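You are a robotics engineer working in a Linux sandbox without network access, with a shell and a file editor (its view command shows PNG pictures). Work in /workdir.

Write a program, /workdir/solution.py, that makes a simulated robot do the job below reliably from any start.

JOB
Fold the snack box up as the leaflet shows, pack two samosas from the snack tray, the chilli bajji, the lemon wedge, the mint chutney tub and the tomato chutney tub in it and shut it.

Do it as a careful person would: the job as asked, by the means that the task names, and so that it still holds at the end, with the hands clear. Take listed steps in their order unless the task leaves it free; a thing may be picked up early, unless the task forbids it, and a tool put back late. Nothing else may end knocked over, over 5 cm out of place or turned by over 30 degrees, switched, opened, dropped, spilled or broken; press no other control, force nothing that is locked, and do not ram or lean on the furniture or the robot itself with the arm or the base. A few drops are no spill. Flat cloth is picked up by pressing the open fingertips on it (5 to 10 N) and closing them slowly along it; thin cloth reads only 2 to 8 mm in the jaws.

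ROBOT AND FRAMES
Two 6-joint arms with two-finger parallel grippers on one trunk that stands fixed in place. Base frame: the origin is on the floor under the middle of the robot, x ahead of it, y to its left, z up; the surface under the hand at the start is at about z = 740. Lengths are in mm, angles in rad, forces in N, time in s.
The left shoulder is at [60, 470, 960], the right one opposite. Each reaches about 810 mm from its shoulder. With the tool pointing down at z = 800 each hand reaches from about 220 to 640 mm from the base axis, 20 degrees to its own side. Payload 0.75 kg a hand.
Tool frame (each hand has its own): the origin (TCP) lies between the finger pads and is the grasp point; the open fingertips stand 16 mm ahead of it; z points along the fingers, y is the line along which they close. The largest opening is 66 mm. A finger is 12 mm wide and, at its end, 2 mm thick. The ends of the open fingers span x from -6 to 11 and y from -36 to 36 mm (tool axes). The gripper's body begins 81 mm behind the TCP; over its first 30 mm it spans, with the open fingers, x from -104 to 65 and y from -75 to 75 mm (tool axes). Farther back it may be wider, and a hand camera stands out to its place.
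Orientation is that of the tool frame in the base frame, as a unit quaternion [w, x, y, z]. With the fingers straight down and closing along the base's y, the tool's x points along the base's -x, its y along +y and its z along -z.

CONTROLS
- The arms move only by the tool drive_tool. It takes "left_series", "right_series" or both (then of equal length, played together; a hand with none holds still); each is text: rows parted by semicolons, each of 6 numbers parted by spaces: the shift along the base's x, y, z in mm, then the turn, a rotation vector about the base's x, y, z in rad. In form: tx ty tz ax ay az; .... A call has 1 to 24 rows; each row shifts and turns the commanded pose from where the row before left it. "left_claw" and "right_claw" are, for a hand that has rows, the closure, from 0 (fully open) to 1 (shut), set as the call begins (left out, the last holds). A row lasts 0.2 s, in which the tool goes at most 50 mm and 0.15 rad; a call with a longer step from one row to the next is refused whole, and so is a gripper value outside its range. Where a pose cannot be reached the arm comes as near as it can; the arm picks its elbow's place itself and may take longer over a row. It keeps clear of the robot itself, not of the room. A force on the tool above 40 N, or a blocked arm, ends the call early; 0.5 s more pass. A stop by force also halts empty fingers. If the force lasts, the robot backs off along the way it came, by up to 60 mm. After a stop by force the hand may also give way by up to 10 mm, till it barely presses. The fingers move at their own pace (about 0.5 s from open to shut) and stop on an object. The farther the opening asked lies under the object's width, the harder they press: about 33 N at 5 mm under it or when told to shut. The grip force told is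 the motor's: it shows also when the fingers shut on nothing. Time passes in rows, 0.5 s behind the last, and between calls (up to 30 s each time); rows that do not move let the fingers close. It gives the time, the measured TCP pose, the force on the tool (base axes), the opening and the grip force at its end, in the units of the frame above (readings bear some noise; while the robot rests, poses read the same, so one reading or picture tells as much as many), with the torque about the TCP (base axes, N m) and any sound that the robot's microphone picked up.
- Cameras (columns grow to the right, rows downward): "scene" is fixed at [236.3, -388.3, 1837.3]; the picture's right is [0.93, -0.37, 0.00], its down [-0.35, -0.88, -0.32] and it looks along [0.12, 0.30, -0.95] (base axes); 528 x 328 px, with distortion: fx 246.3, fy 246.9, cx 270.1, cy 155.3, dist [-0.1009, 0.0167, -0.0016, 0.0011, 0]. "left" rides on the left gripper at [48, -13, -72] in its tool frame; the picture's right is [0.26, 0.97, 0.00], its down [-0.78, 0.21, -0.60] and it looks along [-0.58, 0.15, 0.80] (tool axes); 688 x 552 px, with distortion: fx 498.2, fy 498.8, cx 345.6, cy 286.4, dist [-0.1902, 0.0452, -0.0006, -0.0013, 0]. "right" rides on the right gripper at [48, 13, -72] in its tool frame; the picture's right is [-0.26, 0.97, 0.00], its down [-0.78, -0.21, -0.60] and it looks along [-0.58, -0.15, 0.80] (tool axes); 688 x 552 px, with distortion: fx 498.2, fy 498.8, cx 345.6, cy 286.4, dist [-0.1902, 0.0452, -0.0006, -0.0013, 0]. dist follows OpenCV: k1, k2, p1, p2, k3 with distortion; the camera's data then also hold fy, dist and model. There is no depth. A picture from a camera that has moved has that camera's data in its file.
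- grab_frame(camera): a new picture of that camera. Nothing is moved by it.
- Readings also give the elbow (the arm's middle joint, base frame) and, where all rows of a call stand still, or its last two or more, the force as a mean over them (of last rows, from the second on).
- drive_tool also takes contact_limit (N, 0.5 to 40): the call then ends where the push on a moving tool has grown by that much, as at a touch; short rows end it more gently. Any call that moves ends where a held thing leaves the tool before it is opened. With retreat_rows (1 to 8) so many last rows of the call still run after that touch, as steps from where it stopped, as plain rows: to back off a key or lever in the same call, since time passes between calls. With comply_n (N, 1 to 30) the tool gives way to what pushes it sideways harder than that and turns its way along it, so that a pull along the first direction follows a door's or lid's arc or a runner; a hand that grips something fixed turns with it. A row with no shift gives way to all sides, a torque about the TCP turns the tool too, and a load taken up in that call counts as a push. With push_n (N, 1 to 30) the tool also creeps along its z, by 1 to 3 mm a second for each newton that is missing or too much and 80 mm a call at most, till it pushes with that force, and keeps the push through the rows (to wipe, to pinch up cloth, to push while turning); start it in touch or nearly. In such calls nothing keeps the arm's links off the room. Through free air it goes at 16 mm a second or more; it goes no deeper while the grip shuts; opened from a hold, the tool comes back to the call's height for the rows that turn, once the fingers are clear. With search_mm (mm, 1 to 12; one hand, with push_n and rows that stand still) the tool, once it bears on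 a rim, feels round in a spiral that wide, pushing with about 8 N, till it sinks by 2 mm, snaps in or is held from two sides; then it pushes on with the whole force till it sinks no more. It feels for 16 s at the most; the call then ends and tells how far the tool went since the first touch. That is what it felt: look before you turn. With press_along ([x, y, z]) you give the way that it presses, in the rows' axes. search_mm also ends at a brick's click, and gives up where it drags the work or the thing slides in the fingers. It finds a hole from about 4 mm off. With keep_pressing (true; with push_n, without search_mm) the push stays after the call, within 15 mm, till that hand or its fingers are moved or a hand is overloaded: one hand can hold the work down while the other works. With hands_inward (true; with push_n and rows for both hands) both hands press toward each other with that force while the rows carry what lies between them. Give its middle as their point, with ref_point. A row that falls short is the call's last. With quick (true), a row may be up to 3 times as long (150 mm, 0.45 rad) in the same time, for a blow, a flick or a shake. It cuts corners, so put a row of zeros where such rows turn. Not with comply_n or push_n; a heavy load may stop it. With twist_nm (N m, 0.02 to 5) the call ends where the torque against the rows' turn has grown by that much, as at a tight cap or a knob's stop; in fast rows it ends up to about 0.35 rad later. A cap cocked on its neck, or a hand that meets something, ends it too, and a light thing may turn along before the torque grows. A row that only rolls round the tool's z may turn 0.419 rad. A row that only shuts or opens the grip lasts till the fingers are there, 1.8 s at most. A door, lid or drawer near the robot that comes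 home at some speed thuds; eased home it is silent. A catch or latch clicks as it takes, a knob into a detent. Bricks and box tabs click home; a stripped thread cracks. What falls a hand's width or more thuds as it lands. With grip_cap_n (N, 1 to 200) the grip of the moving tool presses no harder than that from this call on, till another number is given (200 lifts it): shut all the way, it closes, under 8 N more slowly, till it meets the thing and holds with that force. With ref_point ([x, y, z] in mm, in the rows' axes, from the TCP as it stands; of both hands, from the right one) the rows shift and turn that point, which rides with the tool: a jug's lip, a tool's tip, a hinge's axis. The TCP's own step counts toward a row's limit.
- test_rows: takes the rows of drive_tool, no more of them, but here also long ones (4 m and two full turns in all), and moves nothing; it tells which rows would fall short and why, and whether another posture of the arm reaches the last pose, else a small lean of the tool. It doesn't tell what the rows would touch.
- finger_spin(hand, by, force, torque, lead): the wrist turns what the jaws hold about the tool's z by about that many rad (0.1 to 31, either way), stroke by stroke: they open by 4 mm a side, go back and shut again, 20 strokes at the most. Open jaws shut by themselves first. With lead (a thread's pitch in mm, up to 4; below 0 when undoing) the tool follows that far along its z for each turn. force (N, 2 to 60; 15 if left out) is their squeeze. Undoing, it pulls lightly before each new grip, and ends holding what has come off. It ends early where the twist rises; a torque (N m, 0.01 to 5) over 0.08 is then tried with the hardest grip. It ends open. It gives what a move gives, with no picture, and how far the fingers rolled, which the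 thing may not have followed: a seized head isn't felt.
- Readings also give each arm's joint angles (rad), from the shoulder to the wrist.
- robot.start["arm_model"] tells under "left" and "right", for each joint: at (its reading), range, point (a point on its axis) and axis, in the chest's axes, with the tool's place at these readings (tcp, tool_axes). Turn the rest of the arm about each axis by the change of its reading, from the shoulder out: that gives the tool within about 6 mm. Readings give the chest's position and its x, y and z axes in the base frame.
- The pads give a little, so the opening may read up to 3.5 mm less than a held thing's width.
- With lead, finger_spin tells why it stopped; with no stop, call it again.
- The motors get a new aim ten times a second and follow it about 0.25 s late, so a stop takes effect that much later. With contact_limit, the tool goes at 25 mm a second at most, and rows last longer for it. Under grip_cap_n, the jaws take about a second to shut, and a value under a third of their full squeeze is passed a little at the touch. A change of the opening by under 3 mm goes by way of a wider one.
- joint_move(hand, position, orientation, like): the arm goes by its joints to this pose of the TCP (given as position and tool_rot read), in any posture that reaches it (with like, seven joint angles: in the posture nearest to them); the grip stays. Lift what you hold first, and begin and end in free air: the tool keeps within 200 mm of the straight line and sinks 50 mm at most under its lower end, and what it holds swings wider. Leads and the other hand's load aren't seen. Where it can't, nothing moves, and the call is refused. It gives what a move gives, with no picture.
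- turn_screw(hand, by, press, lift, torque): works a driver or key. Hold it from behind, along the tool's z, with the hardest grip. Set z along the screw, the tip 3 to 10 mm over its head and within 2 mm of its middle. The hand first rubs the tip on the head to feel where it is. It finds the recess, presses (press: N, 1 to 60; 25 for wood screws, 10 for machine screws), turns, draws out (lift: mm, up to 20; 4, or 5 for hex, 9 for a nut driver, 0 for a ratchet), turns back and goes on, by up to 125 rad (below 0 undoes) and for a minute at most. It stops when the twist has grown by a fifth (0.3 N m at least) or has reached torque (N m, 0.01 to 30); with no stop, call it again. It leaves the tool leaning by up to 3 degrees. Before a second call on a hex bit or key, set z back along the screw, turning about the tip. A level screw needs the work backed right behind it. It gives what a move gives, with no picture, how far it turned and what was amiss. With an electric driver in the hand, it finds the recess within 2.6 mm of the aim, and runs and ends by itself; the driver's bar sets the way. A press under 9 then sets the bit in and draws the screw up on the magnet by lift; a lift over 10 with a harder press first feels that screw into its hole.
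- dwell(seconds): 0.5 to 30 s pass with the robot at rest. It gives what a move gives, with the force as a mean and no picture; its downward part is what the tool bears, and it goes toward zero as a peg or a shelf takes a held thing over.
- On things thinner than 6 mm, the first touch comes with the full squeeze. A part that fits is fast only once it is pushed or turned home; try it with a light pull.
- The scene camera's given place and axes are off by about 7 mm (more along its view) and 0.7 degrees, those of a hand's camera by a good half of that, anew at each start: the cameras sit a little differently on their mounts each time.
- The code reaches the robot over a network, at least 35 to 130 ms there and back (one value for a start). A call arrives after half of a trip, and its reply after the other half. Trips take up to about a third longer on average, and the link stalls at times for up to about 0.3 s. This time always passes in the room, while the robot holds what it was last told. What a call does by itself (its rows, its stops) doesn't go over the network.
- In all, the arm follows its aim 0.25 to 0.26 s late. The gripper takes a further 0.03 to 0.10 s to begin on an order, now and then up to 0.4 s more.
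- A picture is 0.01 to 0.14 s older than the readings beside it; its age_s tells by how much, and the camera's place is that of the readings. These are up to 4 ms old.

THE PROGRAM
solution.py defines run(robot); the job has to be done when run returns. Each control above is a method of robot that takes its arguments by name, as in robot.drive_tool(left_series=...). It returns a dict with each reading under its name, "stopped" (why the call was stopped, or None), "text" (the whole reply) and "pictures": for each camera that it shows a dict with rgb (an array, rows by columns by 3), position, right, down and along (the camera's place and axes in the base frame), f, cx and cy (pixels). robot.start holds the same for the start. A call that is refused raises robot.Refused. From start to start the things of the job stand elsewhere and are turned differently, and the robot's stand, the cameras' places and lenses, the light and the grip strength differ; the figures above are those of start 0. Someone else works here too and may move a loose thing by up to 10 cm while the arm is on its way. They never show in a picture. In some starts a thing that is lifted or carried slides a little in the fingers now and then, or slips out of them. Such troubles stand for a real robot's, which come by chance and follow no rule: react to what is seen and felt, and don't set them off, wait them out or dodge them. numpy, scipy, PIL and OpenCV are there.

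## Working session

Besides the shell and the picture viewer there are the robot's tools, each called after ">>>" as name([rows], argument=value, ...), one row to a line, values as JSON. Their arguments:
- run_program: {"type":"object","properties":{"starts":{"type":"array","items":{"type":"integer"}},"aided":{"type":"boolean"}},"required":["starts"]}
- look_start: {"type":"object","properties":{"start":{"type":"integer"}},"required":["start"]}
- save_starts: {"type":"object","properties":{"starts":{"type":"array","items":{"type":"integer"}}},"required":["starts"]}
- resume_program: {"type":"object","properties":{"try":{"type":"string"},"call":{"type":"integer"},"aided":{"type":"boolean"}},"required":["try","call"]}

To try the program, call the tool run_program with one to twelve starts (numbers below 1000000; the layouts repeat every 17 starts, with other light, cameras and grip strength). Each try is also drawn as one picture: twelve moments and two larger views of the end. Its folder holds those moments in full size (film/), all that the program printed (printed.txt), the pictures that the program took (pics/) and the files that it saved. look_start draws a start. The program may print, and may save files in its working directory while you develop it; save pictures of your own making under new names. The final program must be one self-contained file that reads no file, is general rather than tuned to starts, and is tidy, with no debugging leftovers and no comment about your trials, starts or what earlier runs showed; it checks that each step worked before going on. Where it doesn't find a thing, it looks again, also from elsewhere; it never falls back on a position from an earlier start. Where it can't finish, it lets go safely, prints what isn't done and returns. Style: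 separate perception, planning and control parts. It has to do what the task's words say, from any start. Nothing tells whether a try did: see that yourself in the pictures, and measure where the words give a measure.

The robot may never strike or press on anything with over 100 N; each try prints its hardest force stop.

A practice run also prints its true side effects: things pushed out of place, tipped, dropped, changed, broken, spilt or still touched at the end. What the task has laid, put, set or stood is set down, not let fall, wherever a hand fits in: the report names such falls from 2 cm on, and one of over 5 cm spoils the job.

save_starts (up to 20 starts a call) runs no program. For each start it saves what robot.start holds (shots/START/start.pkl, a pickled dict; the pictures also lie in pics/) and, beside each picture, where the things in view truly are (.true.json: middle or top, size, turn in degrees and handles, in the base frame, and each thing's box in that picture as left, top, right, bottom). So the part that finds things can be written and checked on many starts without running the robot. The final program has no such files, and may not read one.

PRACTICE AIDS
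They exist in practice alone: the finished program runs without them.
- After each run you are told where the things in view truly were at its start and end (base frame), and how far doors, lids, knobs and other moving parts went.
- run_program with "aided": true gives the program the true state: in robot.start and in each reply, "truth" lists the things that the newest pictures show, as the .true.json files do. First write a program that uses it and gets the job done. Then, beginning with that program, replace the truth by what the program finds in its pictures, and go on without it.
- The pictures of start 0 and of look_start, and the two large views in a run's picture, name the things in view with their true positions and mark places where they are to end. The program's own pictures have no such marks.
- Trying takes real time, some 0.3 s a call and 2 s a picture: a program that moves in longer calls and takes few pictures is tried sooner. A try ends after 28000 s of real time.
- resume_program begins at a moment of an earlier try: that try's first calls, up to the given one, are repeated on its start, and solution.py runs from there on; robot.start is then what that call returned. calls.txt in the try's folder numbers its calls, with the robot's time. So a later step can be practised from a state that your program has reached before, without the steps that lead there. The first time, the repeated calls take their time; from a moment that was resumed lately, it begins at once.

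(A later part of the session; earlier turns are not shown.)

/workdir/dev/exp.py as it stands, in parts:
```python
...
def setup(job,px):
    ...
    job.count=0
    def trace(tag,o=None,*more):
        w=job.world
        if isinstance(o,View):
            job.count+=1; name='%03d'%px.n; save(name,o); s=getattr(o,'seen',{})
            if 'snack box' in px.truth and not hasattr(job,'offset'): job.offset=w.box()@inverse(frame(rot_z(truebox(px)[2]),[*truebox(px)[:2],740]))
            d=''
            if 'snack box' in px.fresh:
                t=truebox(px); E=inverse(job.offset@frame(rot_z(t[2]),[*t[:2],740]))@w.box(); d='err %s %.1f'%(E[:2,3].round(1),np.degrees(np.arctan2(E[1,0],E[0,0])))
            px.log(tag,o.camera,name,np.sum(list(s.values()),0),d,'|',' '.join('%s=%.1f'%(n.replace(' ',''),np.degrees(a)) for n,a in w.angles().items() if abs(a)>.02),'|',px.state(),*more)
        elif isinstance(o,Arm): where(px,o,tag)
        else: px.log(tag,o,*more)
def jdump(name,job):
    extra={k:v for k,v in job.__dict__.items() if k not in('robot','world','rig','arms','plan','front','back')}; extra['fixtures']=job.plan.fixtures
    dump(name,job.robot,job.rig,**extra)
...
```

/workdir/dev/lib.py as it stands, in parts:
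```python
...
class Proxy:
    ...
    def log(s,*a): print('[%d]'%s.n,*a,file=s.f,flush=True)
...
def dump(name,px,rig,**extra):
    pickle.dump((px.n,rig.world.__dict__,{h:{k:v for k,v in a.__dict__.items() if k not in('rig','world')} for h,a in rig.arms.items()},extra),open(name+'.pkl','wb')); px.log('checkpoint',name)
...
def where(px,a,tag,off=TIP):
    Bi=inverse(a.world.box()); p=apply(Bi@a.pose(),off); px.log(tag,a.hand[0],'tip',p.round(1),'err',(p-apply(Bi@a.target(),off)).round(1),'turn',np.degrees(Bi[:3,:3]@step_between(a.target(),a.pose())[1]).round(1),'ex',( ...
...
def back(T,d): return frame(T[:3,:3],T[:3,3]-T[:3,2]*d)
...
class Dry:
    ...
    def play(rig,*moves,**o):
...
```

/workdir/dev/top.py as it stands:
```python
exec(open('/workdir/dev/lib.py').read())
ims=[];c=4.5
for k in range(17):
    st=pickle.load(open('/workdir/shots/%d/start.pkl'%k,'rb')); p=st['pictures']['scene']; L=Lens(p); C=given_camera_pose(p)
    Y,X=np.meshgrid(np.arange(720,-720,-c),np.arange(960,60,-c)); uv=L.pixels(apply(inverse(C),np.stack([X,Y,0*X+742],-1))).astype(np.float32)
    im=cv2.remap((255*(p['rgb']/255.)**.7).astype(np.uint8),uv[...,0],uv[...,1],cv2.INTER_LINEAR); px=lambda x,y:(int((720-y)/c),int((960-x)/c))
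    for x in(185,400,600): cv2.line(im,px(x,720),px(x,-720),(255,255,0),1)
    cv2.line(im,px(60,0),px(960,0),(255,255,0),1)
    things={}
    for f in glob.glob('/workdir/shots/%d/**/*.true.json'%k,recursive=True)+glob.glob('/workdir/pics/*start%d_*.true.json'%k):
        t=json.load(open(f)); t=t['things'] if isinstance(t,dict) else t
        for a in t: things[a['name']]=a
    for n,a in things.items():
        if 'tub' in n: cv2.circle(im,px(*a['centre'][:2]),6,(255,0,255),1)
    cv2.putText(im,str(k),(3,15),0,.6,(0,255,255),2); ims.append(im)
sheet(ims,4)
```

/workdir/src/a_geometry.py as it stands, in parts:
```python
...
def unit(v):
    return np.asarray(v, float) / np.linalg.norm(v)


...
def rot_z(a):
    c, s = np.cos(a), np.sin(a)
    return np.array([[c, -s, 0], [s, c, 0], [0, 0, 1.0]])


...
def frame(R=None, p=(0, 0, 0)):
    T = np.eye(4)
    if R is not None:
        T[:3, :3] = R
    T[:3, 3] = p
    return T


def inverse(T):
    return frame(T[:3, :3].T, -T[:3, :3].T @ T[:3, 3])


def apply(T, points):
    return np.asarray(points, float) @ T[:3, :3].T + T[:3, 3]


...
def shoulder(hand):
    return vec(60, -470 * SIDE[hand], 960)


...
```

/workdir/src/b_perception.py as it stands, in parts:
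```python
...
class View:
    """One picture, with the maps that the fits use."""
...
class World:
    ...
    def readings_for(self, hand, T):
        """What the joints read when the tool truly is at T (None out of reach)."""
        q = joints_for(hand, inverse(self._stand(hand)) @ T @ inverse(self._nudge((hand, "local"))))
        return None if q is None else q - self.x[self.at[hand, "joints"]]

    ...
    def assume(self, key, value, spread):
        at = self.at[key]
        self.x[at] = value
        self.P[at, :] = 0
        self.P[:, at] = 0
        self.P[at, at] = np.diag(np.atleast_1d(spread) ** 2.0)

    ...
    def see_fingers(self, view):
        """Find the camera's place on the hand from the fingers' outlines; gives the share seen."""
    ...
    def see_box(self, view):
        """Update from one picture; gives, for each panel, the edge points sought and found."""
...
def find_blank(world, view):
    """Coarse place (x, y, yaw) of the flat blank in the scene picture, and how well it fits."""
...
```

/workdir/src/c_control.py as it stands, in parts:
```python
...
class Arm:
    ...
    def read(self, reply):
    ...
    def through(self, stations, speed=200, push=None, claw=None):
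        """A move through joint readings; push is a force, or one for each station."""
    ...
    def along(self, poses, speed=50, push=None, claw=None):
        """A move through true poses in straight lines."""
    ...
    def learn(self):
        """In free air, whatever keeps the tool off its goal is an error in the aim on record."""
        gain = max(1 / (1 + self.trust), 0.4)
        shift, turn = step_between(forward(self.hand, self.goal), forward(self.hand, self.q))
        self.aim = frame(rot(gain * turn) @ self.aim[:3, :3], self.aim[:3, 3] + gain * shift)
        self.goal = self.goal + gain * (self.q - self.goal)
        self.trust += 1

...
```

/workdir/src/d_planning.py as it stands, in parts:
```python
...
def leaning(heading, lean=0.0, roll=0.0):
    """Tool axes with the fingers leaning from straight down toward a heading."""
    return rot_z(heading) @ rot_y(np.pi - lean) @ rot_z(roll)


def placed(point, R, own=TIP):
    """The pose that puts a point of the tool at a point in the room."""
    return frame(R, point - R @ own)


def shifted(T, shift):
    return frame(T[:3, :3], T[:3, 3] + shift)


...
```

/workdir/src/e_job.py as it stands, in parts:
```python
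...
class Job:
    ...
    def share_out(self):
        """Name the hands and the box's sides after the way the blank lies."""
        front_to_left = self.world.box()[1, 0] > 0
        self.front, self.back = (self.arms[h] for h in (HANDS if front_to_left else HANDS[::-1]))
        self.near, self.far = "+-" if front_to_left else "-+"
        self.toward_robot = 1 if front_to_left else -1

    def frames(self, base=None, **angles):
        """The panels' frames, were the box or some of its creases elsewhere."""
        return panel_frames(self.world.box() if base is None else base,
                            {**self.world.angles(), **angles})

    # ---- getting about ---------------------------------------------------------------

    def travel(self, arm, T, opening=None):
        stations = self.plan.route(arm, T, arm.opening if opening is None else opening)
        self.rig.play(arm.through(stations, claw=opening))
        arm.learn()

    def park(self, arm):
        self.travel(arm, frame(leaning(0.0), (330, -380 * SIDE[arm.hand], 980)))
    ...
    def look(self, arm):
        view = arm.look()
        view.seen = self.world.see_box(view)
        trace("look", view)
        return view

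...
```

```bash
cd /workdir; python3 - <<'E'
import re
s=open('src/e_job.py').read()
s=s.replace('''    # ---- getting about ----''','''    # ---- first look round ------------------------------------------------------------

    def overlook(self):
        return View("scene", self.robot.grab_frame(camera="scene")["pictures"]["scene"])

    def fly(self, poses):
        """Take both hands, well above everything, to their poses."""
        self.rig.play(*(arm.through([self.world.readings_for(hand, poses[hand])], claw=OPEN)
                        for hand, arm in self.arms.items()))
        for arm in self.arms.values():
            arm.learn()

    def calibrate(self):
        """Find the blank, and from it and the fingers' outlines the errors of arms and cameras."""
        world = self.world
        self.fly({hand: frame(leaning(0.0), (300, -400 * SIDE[hand], 1060)) for hand in HANDS})
        self.sides = {hand: arm.look() for hand, arm in self.arms.items()}
        for view in self.sides.values():
            trace("fingers", world.see_fingers(view))
        scene = self.overlook()
        place, fit = find_blank(world, scene)
        trace("blank", place, fit)
        world.assume("box", place, [8, 8, 0.04])
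        scene.seen = world.see_box(scene)
        trace("look", scene)
        x, y = np.clip(place[:2], (390, -60), (450, 60))
        for dx, dy, z, *angles in CALIBRATION:
            heading, lean, roll = rad(angles)
            self.fly({hand: frame(leaning(s * heading, lean, s * roll), (x + dx, y - s * dy, z))
                      for hand, s in SIDE.items()})
            for arm in self.arms.values():
                self.look(arm)

    # ---- getting about ----''',1)
s=s.replace('''def trace(''','''# Hand poses for calibration, from the blank's floor: ahead, aside, height; heading, lean, roll.
CALIBRATION = [(-90, 170, 960, 20, 0, 0), (-40, 130, 850, 50, 20, 40), (-20, 130, 835, 60, 35, -50),
               (-110, 200, 850, -10, 10, -30)]


def trace(''',1)
open('src/e_job.py','w').write(s)
E
cat > solution.py <<'E'
exec(open('/workdir/dev/exp.py').read())
def run(robot):
    px=Proxy(robot); job=Job(px); setup(job,px); w=job.world; px.log('t0',time.strftime('%X'))
    job.calibrate(); px.log('t1',time.strftime('%X')); job.share_out(); L,R=job.arms['left'],job.arms['right']
    V=list(job.sides.values()); job.sides=None
    job.fly({h:frame(leaning(rad(-15)*SIDE[h]*-1,rad(-5)),(380,-400*SIDE[h],1000)) for h in HANDS}); V+=[L.look(),R.look()]
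    pickle.dump(([(v.camera,v.q,v.opening,v.rgb,v.lens) for v in V],w.__dict__,px.truth),open('views.pkl','wb')); jdump('cal',job)
    B=w.box(); P=frame(rot_z(rad(4)),B[:3,3]+[15,0,0])@frame(B[:3,:3]); spots={job.front.hand:(60,0),job.back.hand:(-260,0)}
    T={h:placed(apply(B,[*s,CARD+1]),leaning(np.arctan2(*(apply(B,[*s,0])-shoulder(h))[1::-1]),rad(20))) for h,s in spots.items()}
    job.rig.play(*(a.through([w.readings_for(h,shifted(T[h],50*EZ))],claw=0) for h,a in job.arms.items())); L.learn(); R.learn()
    job.rig.play(*(a.along([T[h],T[h]],60,push=[0*EZ,-5*EZ]) for h,a in job.arms.items()))
    T1={h:P@inverse(B)@T[h] for h in T}
    job.rig.play(*(a.along([T[h],T1[h]],40,push=-5*EZ+2.5*unit(T1[h][:3,3]-T[h][:3,3])) for h,a in job.arms.items()))
    where(px,L,'drag'); where(px,R,'drag')
    job.rig.play(*(a.along([T1[h],shifted(T1[h],120*EZ)],100) for h,a in job.arms.items()))
    w.assume('box',[*P[:2,3],np.arctan2(P[1,0],P[0,0])],[8,8,.04]); px.log('want',w.x[:3]); job.look(L); job.look(R); px.log('got',w.x[:3]); px.log('t2',time.strftime('%X'))
E
python3 dev/top.py
```

```text
(no output)
```

>>> run_program(starts=[0,1,2,3,4,5,6,7,9,10,14,16], aided=true)

```text
start 0: the program crashed; ended at 22 s after 19 calls; force stops 0; side effects: none; picture: runs/041_start0/film.png
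truly, at the start (base frame, mm): snack box middle [461.0, 15.0, 741.0], turned 158.0 degrees; samosa middle [375.0, 326.0, 762.0], turned -34.0 degrees; snack box inside top [460.0, 13.0, 743.0], turned 158.0 degrees; samosa middle [430.0, 365.0, 762.0], turned 26.0 degrees; chilli bajji middle [450.0, 465.0, 756.0], turned 56.0 degrees; lemon wedge middle [500.0, 437.0, 755.0], turned 66.0 degrees; mint chutney tub middle [421.0, -384.0, 755.0], turned 104.0 degrees; tomato chutney tub middle [470.0, -486.0, 755.0], turned 14.0 degrees; snack box right back ear middle [304.0, -50.0, 741.0], turned to 0.0 degrees (shut 90.0, open 0.0); snack box right front ear middle [396.0, 174.0, 741.0], turned to -0.0 degrees (shut 90.0, open 0.0); snack tray middle [438.0, 395.0, 746.0], turned -34.0 degrees; snack box right side middle [349.0, 61.0, 741.0], turned to 0.0 degrees (shut 90.0, open 0.0); snack box right lid wing middle [267.0, -164.0, 741.0], turned to 0.0 degrees (shut 90.0, open 0.0); snack box back wall middle [415.0, -97.0, 741.0], turned to -0.0 degrees (shut 90.0, open 0.0); snack box lid middle [370.0, -204.0, 741.0], turned to 0.0 degrees (shut 90.0, open 0.0); snack box inner wall middle [528.0, 176.0, 741.0], turned to 0.0 degrees (shut 90.0, open 0.0)
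truly, at the end (base frame, mm): snack box middle [461.0, 15.0, 741.0], turned 158.0 degrees; samosa middle [375.0, 326.0, 762.0], turned -34.0 degrees; snack box inside top [460.0, 13.0, 743.0], turned 158.0 degrees; samosa middle [430.0, 365.0, 762.0], turned 26.0 degrees; chilli bajji middle [450.0, 465.0, 756.0], turned 56.0 degrees; lemon wedge middle [500.0, 437.0, 755.0], turned 66.0 degrees; mint chutney tub middle [421.0, -384.0, 755.0], turned 104.0 degrees; tomato chutney tub middle [470.0, -486.0, 755.0], turned 14.0 degrees; snack tray middle [438.0, 395.0, 746.0], turned -34.0 degrees; snack box lid flap middle [328.0, -306.0, 741.0], turned to 0.0 degrees (shut 90.0, open 0.0); snack box left lid wing middle [472.0, -249.0, 741.0], turned to 0.0 degrees (shut 90.0, open 0.0); snack box lid middle [370.0, -204.0, 741.0], turned to 0.0 degrees (shut 90.0, open 0.0); snack box right front ear middle [396.0, 174.0, 741.0], turned to -0.0 degrees (shut 90.0, open 0.0); snack box right lid wing middle [267.0, -164.0, 741.0], turned to 0.0 degrees (shut 90.0, open 0.0); snack box inner wall middle [528.0, 176.0, 741.0], turned to 0.0 degrees (shut 90.0, open 0.0); snack box wall top middle [517.0, 152.0, 741.0], turned to -0.0 degrees (shut 90.0, open 0.0)
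truly, parts that move: snack box right back ear turns from 90 (shut) to 0 (open) degrees: 0 at the start, 0 to 0 on the way, 0 at the end; snack box right front ear turns from 90 (shut) to 0 (open) degrees: -0 at the start, -0 to -0 on the way, -0 at the end; snack box right side turns from 90 (shut) to 0 (open) degrees: 0 at the start, 0 to 0 on the way, 0 at the end; snack box right lid wing turns from 90 (shut) to 0 (open) degrees: 0 at the start, 0 to 0 on the way, 0 at the end; snack box back wall turns from 90 (shut) to 0 (open) degrees: -0 at the start, -0 to -0 on the way, -0 at the end; snack box lid turns from 90 (shut) to 0 (open) degrees: 0 at the start, 0 to 0 on the way, 0 at the end; snack box inner wall turns from 90 (shut) to 0 (open) degrees: 0 at the start, 0 to 0 on the way, 0 at the end; snack box lid flap turns from 90 (shut) to 0 (open) degrees: 0 at the start, 0 to 0 on the way, 0 at the end
Traceback (most recent call last):
  File "solution.py", line 7, in run
    pickle.dump(([(v.camera,v.q,v.opening,v.rgb,v.lens) for v in V],w.__dict__,px.truth),open('views.pkl','wb')); jdump('cal',job)
    ~~~~~~~~~~~^^^^^^^^^^^^^^^^^^^^^^^^^^^^^^^^^^^^^^^^^^^^^^^^^^^^^^^^^^^^^^^^^^^^^^^^^^^^^^^^^^^^^^^^^^^^^^^^^
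_pickle.PicklingError: Can't pickle <class '<run_path>.Lens'>: import of module '<run_path>' failed

start 1: the program crashed; ended at 22 s after 19 calls; force stops 0; side effects: none; picture: runs/041_start1/film.png
truly, at the start (base frame, mm): snack box middle [469.0, 71.0, 741.0], turned -179.0 degrees; samosa middle [437.0, 501.0, 762.0], turned 178.0 degrees; snack box inside top [469.0, 70.0, 743.0], turned -179.0 degrees; samosa middle [504.0, 510.0, 762.0], turned 118.0 degrees; chilli bajji middle [371.0, 423.0, 756.0], turned -152.0 degrees; lemon wedge middle [340.0, 472.0, 755.0], turned -142.0 degrees; mint chutney tub middle [467.0, -361.0, 755.0], turned 55.0 degrees; tomato chutney tub middle [414.0, -472.0, 755.0], turned 47.0 degrees; snack tray middle [415.0, 479.0, 746.0], turned 118.0 degrees; snack box inner wall middle [465.0, 246.0, 741.0], turned to 0.0 degrees (shut 90.0, open 0.0); snack box wall top middle [465.0, 220.0, 741.0], turned to -0.0 degrees (shut 90.0, open 0.0); snack box front wall middle [466.0, 192.0, 741.0], turned to -0.0 degrees (shut 90.0, open 0.0); snack box right front ear middle [345.0, 191.0, 741.0], turned to -0.0 degrees (shut 90.0, open 0.0); snack box left front ear middle [586.0, 197.0, 741.0], turned to -0.0 degrees (shut 90.0, open 0.0); snack box right side middle [348.0, 69.0, 741.0], turned to 0.0 degrees (shut 90.0, open 0.0); snack box left side middle [590.0, 74.0, 741.0], turned to 0.0 degrees (shut 90.0, open 0.0)
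truly, at the end (base frame, mm): snack box middle [469.0, 71.0, 741.0], turned -179.0 degrees; samosa middle [437.0, 501.0, 762.0], turned 178.0 degrees; snack box inside top [469.0, 70.0, 743.0], turned -179.0 degrees; samosa middle [504.0, 510.0, 762.0], turned 118.0 degrees; chilli bajji middle [371.0, 423.0, 756.0], turned -152.0 degrees; lemon wedge middle [340.0, 472.0, 755.0], turned -142.0 degrees; mint chutney tub middle [467.0, -361.0, 755.0], turned 55.0 degrees; tomato chutney tub middle [414.0, -472.0, 755.0], turned 47.0 degrees; snack tray middle [415.0, 479.0, 746.0], turned 118.0 degrees; snack box lid flap middle [477.0, -276.0, 741.0], turned to 0.0 degrees (shut 90.0, open 0.0); snack box inner wall middle [465.0, 246.0, 741.0], turned to 0.0 degrees (shut 90.0, open 0.0); snack box wall top middle [465.0, 220.0, 741.0], turned to -0.0 degrees (shut 90.0, open 0.0); snack box right front ear middle [345.0, 191.0, 741.0], turned to -0.0 degrees (shut 90.0, open 0.0); snack box front wall middle [466.0, 192.0, 741.0], turned to -0.0 degrees (shut 90.0, open 0.0); snack box right lid wing middle [364.0, -171.0, 741.0], turned to 0.0 degrees (shut 90.0, open 0.0); snack box lid middle [475.0, -165.0, 741.0], turned to 0.0 degrees (shut 90.0, open 0.0)
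truly, parts that move: snack box inner wall turns from 90 (shut) to 0 (open) degrees: 0 at the start, 0 to 0 on the way, 0 at the end; snack box wall top turns from 90 (shut) to 0 (open) degrees: -0 at the start, -0 to -0 on the way, -0 at the end; snack box front wall turns from 90 (shut) to 0 (open) degrees: -0 at the start, -0 to -0 on the way, -0 at the end; snack box right front ear turns from 90 (shut) to 0 (open) degrees: -0 at the start, -0 to -0 on the way, -0 at the end; snack box left front ear turns from 90 (shut) to 0 (open) degrees: -0 at the start, -0 to -0 on the way, -0 at the end; snack box right side turns from 90 (shut) to 0 (open) degrees: 0 at the start, 0 to 0 on the way, 0 at the end; snack box left side turns from 90 (shut) to 0 (open) degrees: 0 at the start, 0 to 0 on the way, 0 at the end; snack box lid flap turns from 90 (shut) to 0 (open) degrees: 0 at the start, 0 to 0 on the way, 0 at the end
Traceback (most recent call last):
  File "solution.py", line 7, in run
    pickle.dump(([(v.camera,v.q,v.opening,v.rgb,v.lens) for v in V],w.__dict__,px.truth),open('views.pkl','wb')); jdump('cal',job)
    ~~~~~~~~~~~^^^^^^^^^^^^^^^^^^^^^^^^^^^^^^^^^^^^^^^^^^^^^^^^^^^^^^^^^^^^^^^^^^^^^^^^^^^^^^^^^^^^^^^^^^^^^^^^^
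_pickle.PicklingError: Can't pickle <class '<run_path>.Lens'>: import of module '<run_path>' failed

start 2: the program crashed; ended at 23 s after 19 calls; force stops 0; side effects: none; picture: runs/041_start2/film.png
truly, at the start (base frame, mm): snack box middle [424.0, -28.0, 741.0], turned 170.0 degrees; samosa middle [589.0, 349.0, 762.0], turned -73.0 degrees; snack box inside top [423.0, -29.0, 743.0], turned 170.0 degrees; samosa middle [558.0, 410.0, 762.0], turned -133.0 degrees; chilli bajji middle [684.0, 313.0, 756.0], turned -43.0 degrees; lemon wedge middle [648.0, 268.0, 755.0], turned -33.0 degrees; mint chutney tub middle [380.0, -489.0, 755.0], turned -46.0 degrees; tomato chutney tub middle [504.0, -466.0, 755.0], turned -18.0 degrees; snack box right back ear middle [284.0, -125.0, 741.0], turned to 0.0 degrees (shut 90.0, open 0.0); snack box back wall middle [403.0, -147.0, 741.0], turned to -0.0 degrees (shut 90.0, open 0.0); snack box right side middle [305.0, -7.0, 741.0], turned to 0.0 degrees (shut 90.0, open 0.0); snack box right lid wing middle [273.0, -244.0, 741.0], turned to 0.0 degrees (shut 90.0, open 0.0); snack box lid middle [383.0, -260.0, 741.0], turned to 0.0 degrees (shut 90.0, open 0.0); snack box left back ear middle [521.0, -167.0, 741.0], turned to 0.0 degrees (shut 90.0, open 0.0); snack box left side middle [542.0, -49.0, 741.0], turned to 0.0 degrees (shut 90.0, open 0.0); snack box right front ear middle [326.0, 114.0, 741.0], turned to -0.0 degrees (shut 90.0, open 0.0)
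truly, at the end (base frame, mm): snack box middle [424.0, -28.0, 741.0], turned 170.0 degrees; samosa middle [589.0, 349.0, 762.0], turned -73.0 degrees; snack box inside top [423.0, -29.0, 743.0], turned 170.0 degrees; samosa middle [558.0, 410.0, 762.0], turned -133.0 degrees; chilli bajji middle [684.0, 313.0, 756.0], turned -43.0 degrees; lemon wedge middle [648.0, 268.0, 755.0], turned -33.0 degrees; mint chutney tub middle [380.0, -489.0, 755.0], turned -46.0 degrees; tomato chutney tub middle [504.0, -466.0, 755.0], turned -18.0 degrees; snack box lid flap middle [363.0, -370.0, 741.0], turned to 0.0 degrees (shut 90.0, open 0.0); snack box lid middle [383.0, -260.0, 741.0], turned to 0.0 degrees (shut 90.0, open 0.0); snack box left lid wing middle [491.0, -283.0, 741.0], turned to 0.0 degrees (shut 90.0, open 0.0); snack box right lid wing middle [273.0, -244.0, 741.0], turned to 0.0 degrees (shut 90.0, open 0.0); snack tray middle [616.0, 336.0, 746.0], turned -133.0 degrees; snack box back wall middle [403.0, -147.0, 741.0], turned to -0.0 degrees (shut 90.0, open 0.0); snack box left back ear middle [521.0, -167.0, 741.0], turned to 0.0 degrees (shut 90.0, open 0.0); snack box inner wall middle [454.0, 145.0, 741.0], turned to 0.0 degrees (shut 90.0, open 0.0)
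truly, parts that move: snack box right back ear turns from 90 (shut) to 0 (open) degrees: 0 at the start, 0 to 0 on the way, 0 at the end; snack box back wall turns from 90 (shut) to 0 (open) degrees: -0 at the start, -0 to -0 on the way, -0 at the end; snack box right side turns from 90 (shut) to 0 (open) degrees: 0 at the start, 0 to 0 on the way, 0 at the end; snack box right lid wing turns from 90 (shut) to 0 (open) degrees: 0 at the start, 0 to 0 on the way, 0 at the end; snack box lid turns from 90 (shut) to 0 (open) degrees: 0 at the start, 0 to 0 on the way, 0 at the end; snack box left back ear turns from 90 (shut) to 0 (open) degrees: 0 at the start, 0 to 0 on the way, 0 at the end; snack box left side turns from 90 (shut) to 0 (open) degrees: 0 at the start, 0 to 0 on the way, 0 at the end; snack box right front ear turns from 90 (shut) to 0 (open) degrees: -0 at the start, -0 to -0 on the way, -0 at the end
Traceback (most recent call last):
  File "solution.py", line 7, in run
    pickle.dump(([(v.camera,v.q,v.opening,v.rgb,v.lens) for v in V],w.__dict__,px.truth),open('views.pkl','wb')); jdump('cal',job)
    ~~~~~~~~~~~^^^^^^^^^^^^^^^^^^^^^^^^^^^^^^^^^^^^^^^^^^^^^^^^^^^^^^^^^^^^^^^^^^^^^^^^^^^^^^^^^^^^^^^^^^^^^^^^^
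_pickle.PicklingError: Can't pickle <class '<run_path>.Lens'>: import of module '<run_path>' failed

start 3: the program crashed; ended at 23 s after 19 calls; force stops 0; side effects: none; picture: runs/041_start3/film.png
truly, at the start (base frame, mm): snack box middle [429.0, -191.0, 741.0], turned 29.0 degrees; samosa middle [325.0, 375.0, 762.0], turned -99.0 degrees; snack box inside top [428.0, -189.0, 743.0], turned 29.0 degrees; samosa middle [324.0, 443.0, 762.0], turned -159.0 degrees; chilli bajji middle [395.0, 302.0, 756.0], turned -69.0 degrees; lemon wedge middle [343.0, 276.0, 755.0], turned -59.0 degrees; mint chutney tub middle [241.0, -328.0, 755.0], turned 162.0 degrees; tomato chutney tub middle [362.0, -452.0, 755.0], turned -133.0 degrees; snack box back wall middle [371.0, -85.0, 741.0], turned to -0.0 degrees (shut 90.0, open 0.0); snack box left back ear middle [266.0, -143.0, 741.0], turned to 0.0 degrees (shut 90.0, open 0.0); snack box lid flap middle [263.0, 114.0, 741.0], turned to 0.0 degrees (shut 90.0, open 0.0); snack box right lid wing middle [412.0, 72.0, 741.0], turned to 0.0 degrees (shut 90.0, open 0.0); snack tray middle [344.0, 352.0, 746.0], turned -159.0 degrees; snack box left side middle [323.0, -249.0, 741.0], turned to 0.0 degrees (shut 90.0, open 0.0); snack box lid middle [316.0, 17.0, 741.0], turned to 0.0 degrees (shut 90.0, open 0.0); snack box left lid wing middle [217.0, -34.0, 741.0], turned to 0.0 degrees (shut 90.0, open 0.0)
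truly, at the end (base frame, mm): snack box middle [429.0, -191.0, 741.0], turned 29.0 degrees; samosa middle [325.0, 375.0, 762.0], turned -99.0 degrees; snack box inside top [428.0, -189.0, 743.0], turned 29.0 degrees; samosa middle [324.0, 443.0, 762.0], turned -159.0 degrees; chilli bajji middle [395.0, 302.0, 756.0], turned -69.0 degrees; lemon wedge middle [343.0, 276.0, 755.0], turned -59.0 degrees; mint chutney tub middle [241.0, -328.0, 755.0], turned 162.0 degrees; tomato chutney tub middle [362.0, -452.0, 755.0], turned -133.0 degrees; snack box left front ear middle [381.0, -356.0, 741.0], turned to -0.0 degrees (shut 90.0, open 0.0); snack tray middle [344.0, 352.0, 746.0], turned -159.0 degrees; snack box inner wall middle [513.0, -345.0, 741.0], turned to 0.0 degrees (shut 90.0, open 0.0); snack box wall top middle [500.0, -321.0, 741.0], turned to -0.0 degrees (shut 90.0, open 0.0); snack box front wall middle [487.0, -297.0, 741.0], turned to -0.0 degrees (shut 90.0, open 0.0); snack box left side middle [323.0, -249.0, 741.0], turned to 0.0 degrees (shut 90.0, open 0.0); snack box right front ear middle [593.0, -241.0, 741.0], turned to -0.0 degrees (shut 90.0, open 0.0); snack box left back ear middle [266.0, -143.0, 741.0], turned to 0.0 degrees (shut 90.0, open 0.0)
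truly, parts that move: snack box back wall turns from 90 (shut) to 0 (open) degrees: -0 at the start, -0 to -0 on the way, -0 at the end; snack box left back ear turns from 90 (shut) to 0 (open) degrees: 0 at the start, 0 to 0 on the way, 0 at the end; snack box lid flap turns from 90 (shut) to 0 (open) degrees: 0 at the start, 0 to 0 on the way, 0 at the end; snack box right lid wing turns from 90 (shut) to 0 (open) degrees: 0 at the start, 0 to 0 on the way, 0 at the end; snack box left side turns from 90 (shut) to 0 (open) degrees: 0 at the start, 0 to 0 on the way, 0 at the end; snack box lid turns from 90 (shut) to 0 (open) degrees: 0 at the start, 0 to 0 on the way, 0 at the end; snack box left lid wing turns from 90 (shut) to 0 (open) degrees: 0 at the start, 0 to 0 on the way, 0 at the end; snack box left front ear turns from 90 (shut) to 0 (open) degrees: -0 at the start, -0 to -0 on the way, -0 at the end
Traceback (most recent call last):
  File "solution.py", line 7, in run
    pickle.dump(([(v.camera,v.q,v.opening,v.rgb,v.lens) for v in V],w.__dict__,px.truth),open('views.pkl','wb')); jdump('cal',job)
    ~~~~~~~~~~~^^^^^^^^^^^^^^^^^^^^^^^^^^^^^^^^^^^^^^^^^^^^^^^^^^^^^^^^^^^^^^^^^^^^^^^^^^^^^^^^^^^^^^^^^^^^^^^^^
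_pickle.PicklingError: Can't pickle <class '<run_path>.Lens'>: import of module '<run_path>' failed

start 4: the program crashed; ended at 23 s after 19 calls; force stops 0; side effects: none; picture: runs/041_start4/film.png
truly, at the start (base frame, mm): snack box middle [380.0, -4.0, 741.0], turned 174.0 degrees; samosa middle [682.0, 363.0, 762.0], turned 165.0 degrees; snack box inside top [380.0, -6.0, 743.0], turned 174.0 degrees; samosa middle [749.0, 357.0, 762.0], turned 105.0 degrees; chilli bajji middle [601.0, 301.0, 756.0], turned -165.0 degrees; lemon wedge middle [581.0, 356.0, 755.0], turned -155.0 degrees; mint chutney tub middle [533.0, -470.0, 755.0], turned -131.0 degrees; tomato chutney tub middle [537.0, -384.0, 755.0], turned -121.0 degrees; snack box back wall middle [368.0, -125.0, 741.0], turned to -0.0 degrees (shut 90.0, open 0.0); snack box lid middle [356.0, -239.0, 741.0], turned to 0.0 degrees (shut 90.0, open 0.0); snack box left back ear middle [488.0, -136.0, 741.0], turned to 0.0 degrees (shut 90.0, open 0.0); snack box left lid wing middle [466.0, -254.0, 741.0], turned to 0.0 degrees (shut 90.0, open 0.0); snack box right back ear middle [248.0, -112.0, 741.0], turned to 0.0 degrees (shut 90.0, open 0.0); snack box right lid wing middle [246.0, -232.0, 741.0], turned to 0.0 degrees (shut 90.0, open 0.0); snack box left side middle [500.0, -16.0, 741.0], turned to 0.0 degrees (shut 90.0, open 0.0); snack box lid flap middle [345.0, -350.0, 741.0], turned to 0.0 degrees (shut 90.0, open 0.0)
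truly, at the end (base frame, mm): snack box middle [380.0, -4.0, 741.0], turned 174.0 degrees; samosa middle [682.0, 363.0, 762.0], turned 165.0 degrees; snack box inside top [380.0, -6.0, 743.0], turned 174.0 degrees; samosa middle [749.0, 357.0, 762.0], turned 105.0 degrees; chilli bajji middle [601.0, 301.0, 756.0], turned -165.0 degrees; lemon wedge middle [581.0, 356.0, 755.0], turned -155.0 degrees; mint chutney tub middle [533.0, -470.0, 755.0], turned -131.0 degrees; tomato chutney tub middle [537.0, -384.0, 755.0], turned -121.0 degrees; snack box lid flap middle [345.0, -350.0, 741.0], turned to 0.0 degrees (shut 90.0, open 0.0); snack box lid middle [356.0, -239.0, 741.0], turned to 0.0 degrees (shut 90.0, open 0.0); snack box left lid wing middle [466.0, -254.0, 741.0], turned to 0.0 degrees (shut 90.0, open 0.0); snack box right lid wing middle [246.0, -232.0, 741.0], turned to 0.0 degrees (shut 90.0, open 0.0); snack box inner wall middle [397.0, 170.0, 741.0], turned to 0.0 degrees (shut 90.0, open 0.0); snack box wall top middle [395.0, 143.0, 741.0], turned to -0.0 degrees (shut 90.0, open 0.0); snack tray middle [656.0, 347.0, 746.0], turned 105.0 degrees; snack box back wall middle [368.0, -125.0, 741.0], turned to -0.0 degrees (shut 90.0, open 0.0)
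truly, parts that move: snack box back wall turns from 90 (shut) to 0 (open) degrees: -0 at the start, -0 to -0 on the way, -0 at the end; snack box lid turns from 90 (shut) to 0 (open) degrees: 0 at the start, 0 to 0 on the way, 0 at the end; snack box left back ear turns from 90 (shut) to 0 (open) degrees: 0 at the start, 0 to 0 on the way, 0 at the end; snack box left lid wing turns from 90 (shut) to 0 (open) degrees: 0 at the start, 0 to 0 on the way, 0 at the end; snack box right back ear turns from 90 (shut) to 0 (open) degrees: 0 at the start, 0 to 0 on the way, 0 at the end; snack box right lid wing turns from 90 (shut) to 0 (open) degrees: 0 at the start, 0 to 0 on the way, 0 at the end; snack box left side turns from 90 (shut) to 0 (open) degrees: 0 at the start, 0 to 0 on the way, 0 at the end; snack box lid flap turns from 90 (shut) to 0 (open) degrees: 0 at the start, 0 to 0 on the way, 0 at the end
Traceback (most recent call last):
  File "solution.py", line 7, in run
    pickle.dump(([(v.camera,v.q,v.opening,v.rgb,v.lens) for v in V],w.__dict__,px.truth),open('views.pkl','wb')); jdump('cal',job)
    ~~~~~~~~~~~^^^^^^^^^^^^^^^^^^^^^^^^^^^^^^^^^^^^^^^^^^^^^^^^^^^^^^^^^^^^^^^^^^^^^^^^^^^^^^^^^^^^^^^^^^^^^^^^^
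_pickle.PicklingError: Can't pickle <class '<run_path>.Lens'>: import of module '<run_path>' failed

start 5: the program crashed; ended at 24 s after 19 calls; force stops 0; side effects: none; picture: runs/041_start5/film.png
truly, at the start (base frame, mm): snack box middle [437.0, 62.0, 741.0], turned 176.0 degrees; samosa middle [574.0, 366.0, 762.0], turned 87.0 degrees; snack box inside top [437.0, 60.0, 743.0], turned 176.0 degrees; samosa middle [581.0, 299.0, 762.0], turned 27.0 degrees; chilli bajji middle [497.0, 433.0, 756.0], turned 117.0 degrees; lemon wedge middle [546.0, 463.0, 755.0], turned 127.0 degrees; mint chutney tub middle [377.0, -496.0, 755.0], turned -133.0 degrees; tomato chutney tub middle [276.0, -292.0, 755.0], turned 101.0 degrees; snack tray middle [552.0, 388.0, 746.0], turned 27.0 degrees; snack box right back ear middle [309.0, -50.0, 741.0], turned to 0.0 degrees (shut 90.0, open 0.0); snack box back wall middle [429.0, -59.0, 741.0], turned to -0.0 degrees (shut 90.0, open 0.0); snack box inner wall middle [448.0, 237.0, 741.0], turned to 0.0 degrees (shut 90.0, open 0.0); snack box right side middle [316.0, 70.0, 741.0], turned to 0.0 degrees (shut 90.0, open 0.0); snack box wall top middle [446.0, 210.0, 741.0], turned to -0.0 degrees (shut 90.0, open 0.0); snack box right lid wing middle [311.0, -170.0, 741.0], turned to 0.0 degrees (shut 90.0, open 0.0); snack box lid middle [422.0, -174.0, 741.0], turned to 0.0 degrees (shut 90.0, open 0.0)
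truly, at the end (base frame, mm): snack box middle [437.0, 62.0, 741.0], turned 176.0 degrees; samosa middle [574.0, 366.0, 762.0], turned 87.0 degrees; snack box inside top [437.0, 60.0, 743.0], turned 176.0 degrees; samosa middle [581.0, 299.0, 762.0], turned 27.0 degrees; chilli bajji middle [497.0, 433.0, 756.0], turned 117.0 degrees; lemon wedge middle [546.0, 463.0, 755.0], turned 127.0 degrees; mint chutney tub middle [377.0, -496.0, 755.0], turned -133.0 degrees; tomato chutney tub middle [276.0, -292.0, 755.0], turned 101.0 degrees; snack box lid flap middle [415.0, -285.0, 741.0], turned to 0.0 degrees (shut 90.0, open 0.0); snack tray middle [552.0, 388.0, 746.0], turned 27.0 degrees; snack box inner wall middle [448.0, 237.0, 741.0], turned to 0.0 degrees (shut 90.0, open 0.0); snack box wall top middle [446.0, 210.0, 741.0], turned to -0.0 degrees (shut 90.0, open 0.0); snack box right front ear middle [324.0, 192.0, 741.0], turned to -0.0 degrees (shut 90.0, open 0.0); snack box front wall middle [445.0, 182.0, 741.0], turned to -0.0 degrees (shut 90.0, open 0.0); snack box lid middle [422.0, -174.0, 741.0], turned to 0.0 degrees (shut 90.0, open 0.0); snack box right lid wing middle [311.0, -170.0, 741.0], turned to 0.0 degrees (shut 90.0, open 0.0)
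truly, parts that move: snack box right back ear turns from 90 (shut) to 0 (open) degrees: 0 at the start, 0 to 0 on the way, 0 at the end; snack box back wall turns from 90 (shut) to 0 (open) degrees: -0 at the start, -0 to -0 on the way, -0 at the end; snack box inner wall turns from 90 (shut) to 0 (open) degrees: 0 at the start, 0 to 0 on the way, 0 at the end; snack box right side turns from 90 (shut) to 0 (open) degrees: 0 at the start, 0 to 0 on the way, 0 at the end; snack box wall top turns from 90 (shut) to 0 (open) degrees: -0 at the start, -0 to -0 on the way, -0 at the end; snack box right lid wing turns from 90 (shut) to 0 (open) degrees: 0 at the start, 0 to 0 on the way, 0 at the end; snack box lid turns from 90 (shut) to 0 (open) degrees: 0 at the start, 0 to 0 on the way, 0 at the end; snack box lid flap turns from 90 (shut) to 0 (open) degrees: 0 at the start, 0 to 0 on the way, 0 at the end
Traceback (most recent call last):
  File "solution.py", line 7, in run
    pickle.dump(([(v.camera,v.q,v.opening,v.rgb,v.lens) for v in V],w.__dict__,px.truth),open('views.pkl','wb')); jdump('cal',job)
    ~~~~~~~~~~~^^^^^^^^^^^^^^^^^^^^^^^^^^^^^^^^^^^^^^^^^^^^^^^^^^^^^^^^^^^^^^^^^^^^^^^^^^^^^^^^^^^^^^^^^^^^^^^^^
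_pickle.PicklingError: Can't pickle <class '<run_path>.Lens'>: import of module '<run_path>' failed

start 6: the program crashed; ended at 24 s after 19 calls; force stops 0; side effects: none; picture: runs/041_start6/film.png
truly, at the start (base frame, mm): snack box middle [332.0, 39.0, 741.0], turned 174.0 degrees; samosa middle [391.0, 365.0, 762.0], turned -40.0 degrees; snack box inside top [332.0, 37.0, 743.0], turned 174.0 degrees; samosa middle [333.0, 399.0, 762.0], turned -100.0 degrees; chilli bajji middle [490.0, 386.0, 756.0], turned -10.0 degrees; lemon wedge middle [485.0, 329.0, 755.0], turned 0.0 degrees; mint chutney tub middle [263.0, -388.0, 755.0], turned -67.0 degrees; tomato chutney tub middle [377.0, -389.0, 755.0], turned -102.0 degrees; snack box back wall middle [319.0, -81.0, 741.0], turned to -0.0 degrees (shut 90.0, open 0.0); snack tray middle [421.0, 369.0, 746.0], turned -100.0 degrees; snack box left back ear middle [439.0, -94.0, 741.0], turned to 0.0 degrees (shut 90.0, open 0.0); snack box left side middle [452.0, 26.0, 741.0], turned to 0.0 degrees (shut 90.0, open 0.0); snack box inner wall middle [351.0, 213.0, 741.0], turned to 0.0 degrees (shut 90.0, open 0.0); snack box right back ear middle [200.0, -68.0, 741.0], turned to 0.0 degrees (shut 90.0, open 0.0); snack box wall top middle [348.0, 186.0, 741.0], turned to -0.0 degrees (shut 90.0, open 0.0); snack box right side middle [212.0, 52.0, 741.0], turned to 0.0 degrees (shut 90.0, open 0.0)
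truly, at the end (base frame, mm): snack box middle [332.0, 39.0, 741.0], turned 174.0 degrees; samosa middle [391.0, 365.0, 762.0], turned -40.0 degrees; snack box inside top [332.0, 37.0, 743.0], turned 174.0 degrees; samosa middle [333.0, 399.0, 762.0], turned -100.0 degrees; chilli bajji middle [490.0, 386.0, 756.0], turned -10.0 degrees; lemon wedge middle [485.0, 329.0, 755.0], turned 0.0 degrees; mint chutney tub middle [263.0, -388.0, 755.0], turned -67.0 degrees; tomato chutney tub middle [377.0, -389.0, 755.0], turned -102.0 degrees; snack tray middle [421.0, 369.0, 746.0], turned -100.0 degrees; snack box lid flap middle [295.0, -307.0, 741.0], turned to 0.0 degrees (shut 90.0, open 0.0); snack box inner wall middle [351.0, 213.0, 741.0], turned to 0.0 degrees (shut 90.0, open 0.0); snack box left lid wing middle [417.0, -211.0, 741.0], turned to 0.0 degrees (shut 90.0, open 0.0); snack box wall top middle [348.0, 186.0, 741.0], turned to -0.0 degrees (shut 90.0, open 0.0); snack box lid middle [307.0, -196.0, 741.0], turned to 0.0 degrees (shut 90.0, open 0.0); snack box front wall middle [345.0, 159.0, 741.0], turned to -0.0 degrees (shut 90.0, open 0.0); snack box left front ear middle [465.0, 147.0, 741.0], turned to -0.0 degrees (shut 90.0, open 0.0)
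truly, parts that move: snack box back wall turns from 90 (shut) to 0 (open) degrees: -0 at the start, -0 to -0 on the way, -0 at the end; snack box left back ear turns from 90 (shut) to 0 (open) degrees: 0 at the start, 0 to 0 on the way, 0 at the end; snack box left side turns from 90 (shut) to 0 (open) degrees: 0 at the start, 0 to 0 on the way, 0 at the end; snack box inner wall turns from 90 (shut) to 0 (open) degrees: 0 at the start, 0 to 0 on the way, 0 at the end; snack box right back ear turns from 90 (shut) to 0 (open) degrees: 0 at the start, 0 to 0 on the way, 0 at the end; snack box wall top turns from 90 (shut) to 0 (open) degrees: -0 at the start, -0 to -0 on the way, -0 at the end; snack box right side turns from 90 (shut) to 0 (open) degrees: 0 at the start, 0 to 0 on the way, 0 at the end; snack box lid flap turns from 90 (shut) to 0 (open) degrees: 0 at the start, 0 to 0 on the way, 0 at the end
Traceback (most recent call last):
  File "solution.py", line 7, in run
    pickle.dump(([(v.camera,v.q,v.opening,v.rgb,v.lens) for v in V],w.__dict__,px.truth),open('views.pkl','wb')); jdump('cal',job)
    ~~~~~~~~~~~^^^^^^^^^^^^^^^^^^^^^^^^^^^^^^^^^^^^^^^^^^^^^^^^^^^^^^^^^^^^^^^^^^^^^^^^^^^^^^^^^^^^^^^^^^^^^^^^^
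_pickle.PicklingError: Can't pickle <class '<run_path>.Lens'>: import of module '<run_path>' failed

start 7: the program crashed; ended at 25 s after 19 calls; force stops 0; side effects: none; picture: runs/041_start7/film.png
truly, at the start (base frame, mm): snack box middle [359.0, -87.0, 741.0], turned -161.0 degrees; samosa middle [406.0, 247.0, 762.0], turned -28.0 degrees; snack box inside top [359.0, -88.0, 743.0], turned -161.0 degrees; samosa middle [456.0, 292.0, 762.0], turned 32.0 degrees; chilli bajji middle [467.0, 393.0, 756.0], turned 62.0 degrees; lemon wedge middle [519.0, 370.0, 755.0], turned 72.0 degrees; mint chutney tub middle [627.0, -444.0, 755.0], turned 63.0 degrees; tomato chutney tub middle [336.0, -577.0, 755.0], turned -10.0 degrees; snack box left front ear middle [433.0, 68.0, 741.0], turned to -0.0 degrees (shut 90.0, open 0.0); snack box inner wall middle [302.0, 79.0, 741.0], turned to 0.0 degrees (shut 90.0, open 0.0); snack box wall top middle [311.0, 54.0, 741.0], turned to -0.0 degrees (shut 90.0, open 0.0); snack box front wall middle [320.0, 28.0, 741.0], turned to -0.0 degrees (shut 90.0, open 0.0); snack tray middle [462.0, 322.0, 746.0], turned -28.0 degrees; snack box right side middle [245.0, -126.0, 741.0], turned to 0.0 degrees (shut 90.0, open 0.0); snack box back wall middle [398.0, -201.0, 741.0], turned to -0.0 degrees (shut 90.0, open 0.0); snack box right back ear middle [284.0, -239.0, 741.0], turned to 0.0 degrees (shut 90.0, open 0.0)
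truly, at the end (base frame, mm): snack box middle [359.0, -87.0, 741.0], turned -161.0 degrees; samosa middle [406.0, 247.0, 762.0], turned -28.0 degrees; snack box inside top [359.0, -88.0, 743.0], turned -161.0 degrees; samosa middle [456.0, 292.0, 762.0], turned 32.0 degrees; chilli bajji middle [467.0, 393.0, 756.0], turned 62.0 degrees; lemon wedge middle [519.0, 370.0, 755.0], turned 72.0 degrees; mint chutney tub middle [627.0, -444.0, 755.0], turned 63.0 degrees; tomato chutney tub middle [336.0, -577.0, 755.0], turned -10.0 degrees; snack box right lid wing middle [332.0, -349.0, 741.0], turned to 0.0 degrees (shut 90.0, open 0.0); snack box lid flap middle [472.0, -415.0, 741.0], turned to 0.0 degrees (shut 90.0, open 0.0); snack tray middle [462.0, 322.0, 746.0], turned -28.0 degrees; snack box lid middle [436.0, -310.0, 741.0], turned to 0.0 degrees (shut 90.0, open 0.0); snack box right back ear middle [284.0, -239.0, 741.0], turned to 0.0 degrees (shut 90.0, open 0.0); snack box back wall middle [398.0, -201.0, 741.0], turned to -0.0 degrees (shut 90.0, open 0.0); snack box left lid wing middle [542.0, -277.0, 741.0], turned to 0.0 degrees (shut 90.0, open 0.0); snack box left back ear middle [512.0, -161.0, 741.0], turned to 0.0 degrees (shut 90.0, open 0.0)
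truly, parts that move: snack box left front ear turns from 90 (shut) to 0 (open) degrees: -0 at the start, -0 to -0 on the way, -0 at the end; snack box inner wall turns from 90 (shut) to 0 (open) degrees: 0 at the start, 0 to 0 on the way, 0 at the end; snack box wall top turns from 90 (shut) to 0 (open) degrees: -0 at the start, -0 to -0 on the way, -0 at the end; snack box front wall turns from 90 (shut) to 0 (open) degrees: -0 at the start, -0 to -0 on the way, -0 at the end; snack box right side turns from 90 (shut) to 0 (open) degrees: 0 at the start, 0 to 0 on the way, 0 at the end; snack box back wall turns from 90 (shut) to 0 (open) degrees: -0 at the start, -0 to -0 on the way, -0 at the end; snack box right back ear turns from 90 (shut) to 0 (open) degrees: 0 at the start, 0 to 0 on the way, 0 at the end; snack box right lid wing turns from 90 (shut) to 0 (open) degrees: 0 at the start, 0 to 0 on the way, 0 at the end
Traceback (most recent call last):
  File "solution.py", line 7, in run
    pickle.dump(([(v.camera,v.q,v.opening,v.rgb,v.lens) for v in V],w.__dict__,px.truth),open('views.pkl','wb')); jdump('cal',job)
    ~~~~~~~~~~~^^^^^^^^^^^^^^^^^^^^^^^^^^^^^^^^^^^^^^^^^^^^^^^^^^^^^^^^^^^^^^^^^^^^^^^^^^^^^^^^^^^^^^^^^^^^^^^^^
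_pickle.PicklingError: Can't pickle <class '<run_path>.Lens'>: import of module '<run_path>' failed

start 9: the program crashed; ended at 23 s after 19 calls; force stops 0; side effects: none; picture: runs/041_start9/film.png
truly, at the start (base frame, mm): snack box middle [362.0, -20.0, 741.0], turned 165.0 degrees; samosa middle [375.0, 367.0, 762.0], turned -128.0 degrees; snack box inside top [361.0, -22.0, 743.0], turned 165.0 degrees; samosa middle [406.0, 426.0, 762.0], turned 172.0 degrees; chilli bajji middle [400.0, 268.0, 756.0], turned -98.0 degrees; lemon wedge middle [342.0, 271.0, 755.0], turned -88.0 degrees; mint chutney tub middle [549.0, -372.0, 755.0], turned -14.0 degrees; tomato chutney tub middle [376.0, -478.0, 755.0], turned -30.0 degrees; snack tray middle [380.0, 337.0, 746.0], turned 172.0 degrees; snack box back wall middle [329.0, -137.0, 741.0], turned to -0.0 degrees (shut 90.0, open 0.0); snack box right back ear middle [214.0, -104.0, 741.0], turned to 0.0 degrees (shut 90.0, open 0.0); snack box inner wall middle [408.0, 148.0, 741.0], turned to 0.0 degrees (shut 90.0, open 0.0); snack box left back ear middle [446.0, -168.0, 741.0], turned to 0.0 degrees (shut 90.0, open 0.0); snack box lid middle [299.0, -248.0, 741.0], turned to 0.0 degrees (shut 90.0, open 0.0); snack box wall top middle [401.0, 122.0, 741.0], turned to -0.0 degrees (shut 90.0, open 0.0); snack box right side middle [245.0, 12.0, 741.0], turned to 0.0 degrees (shut 90.0, open 0.0)
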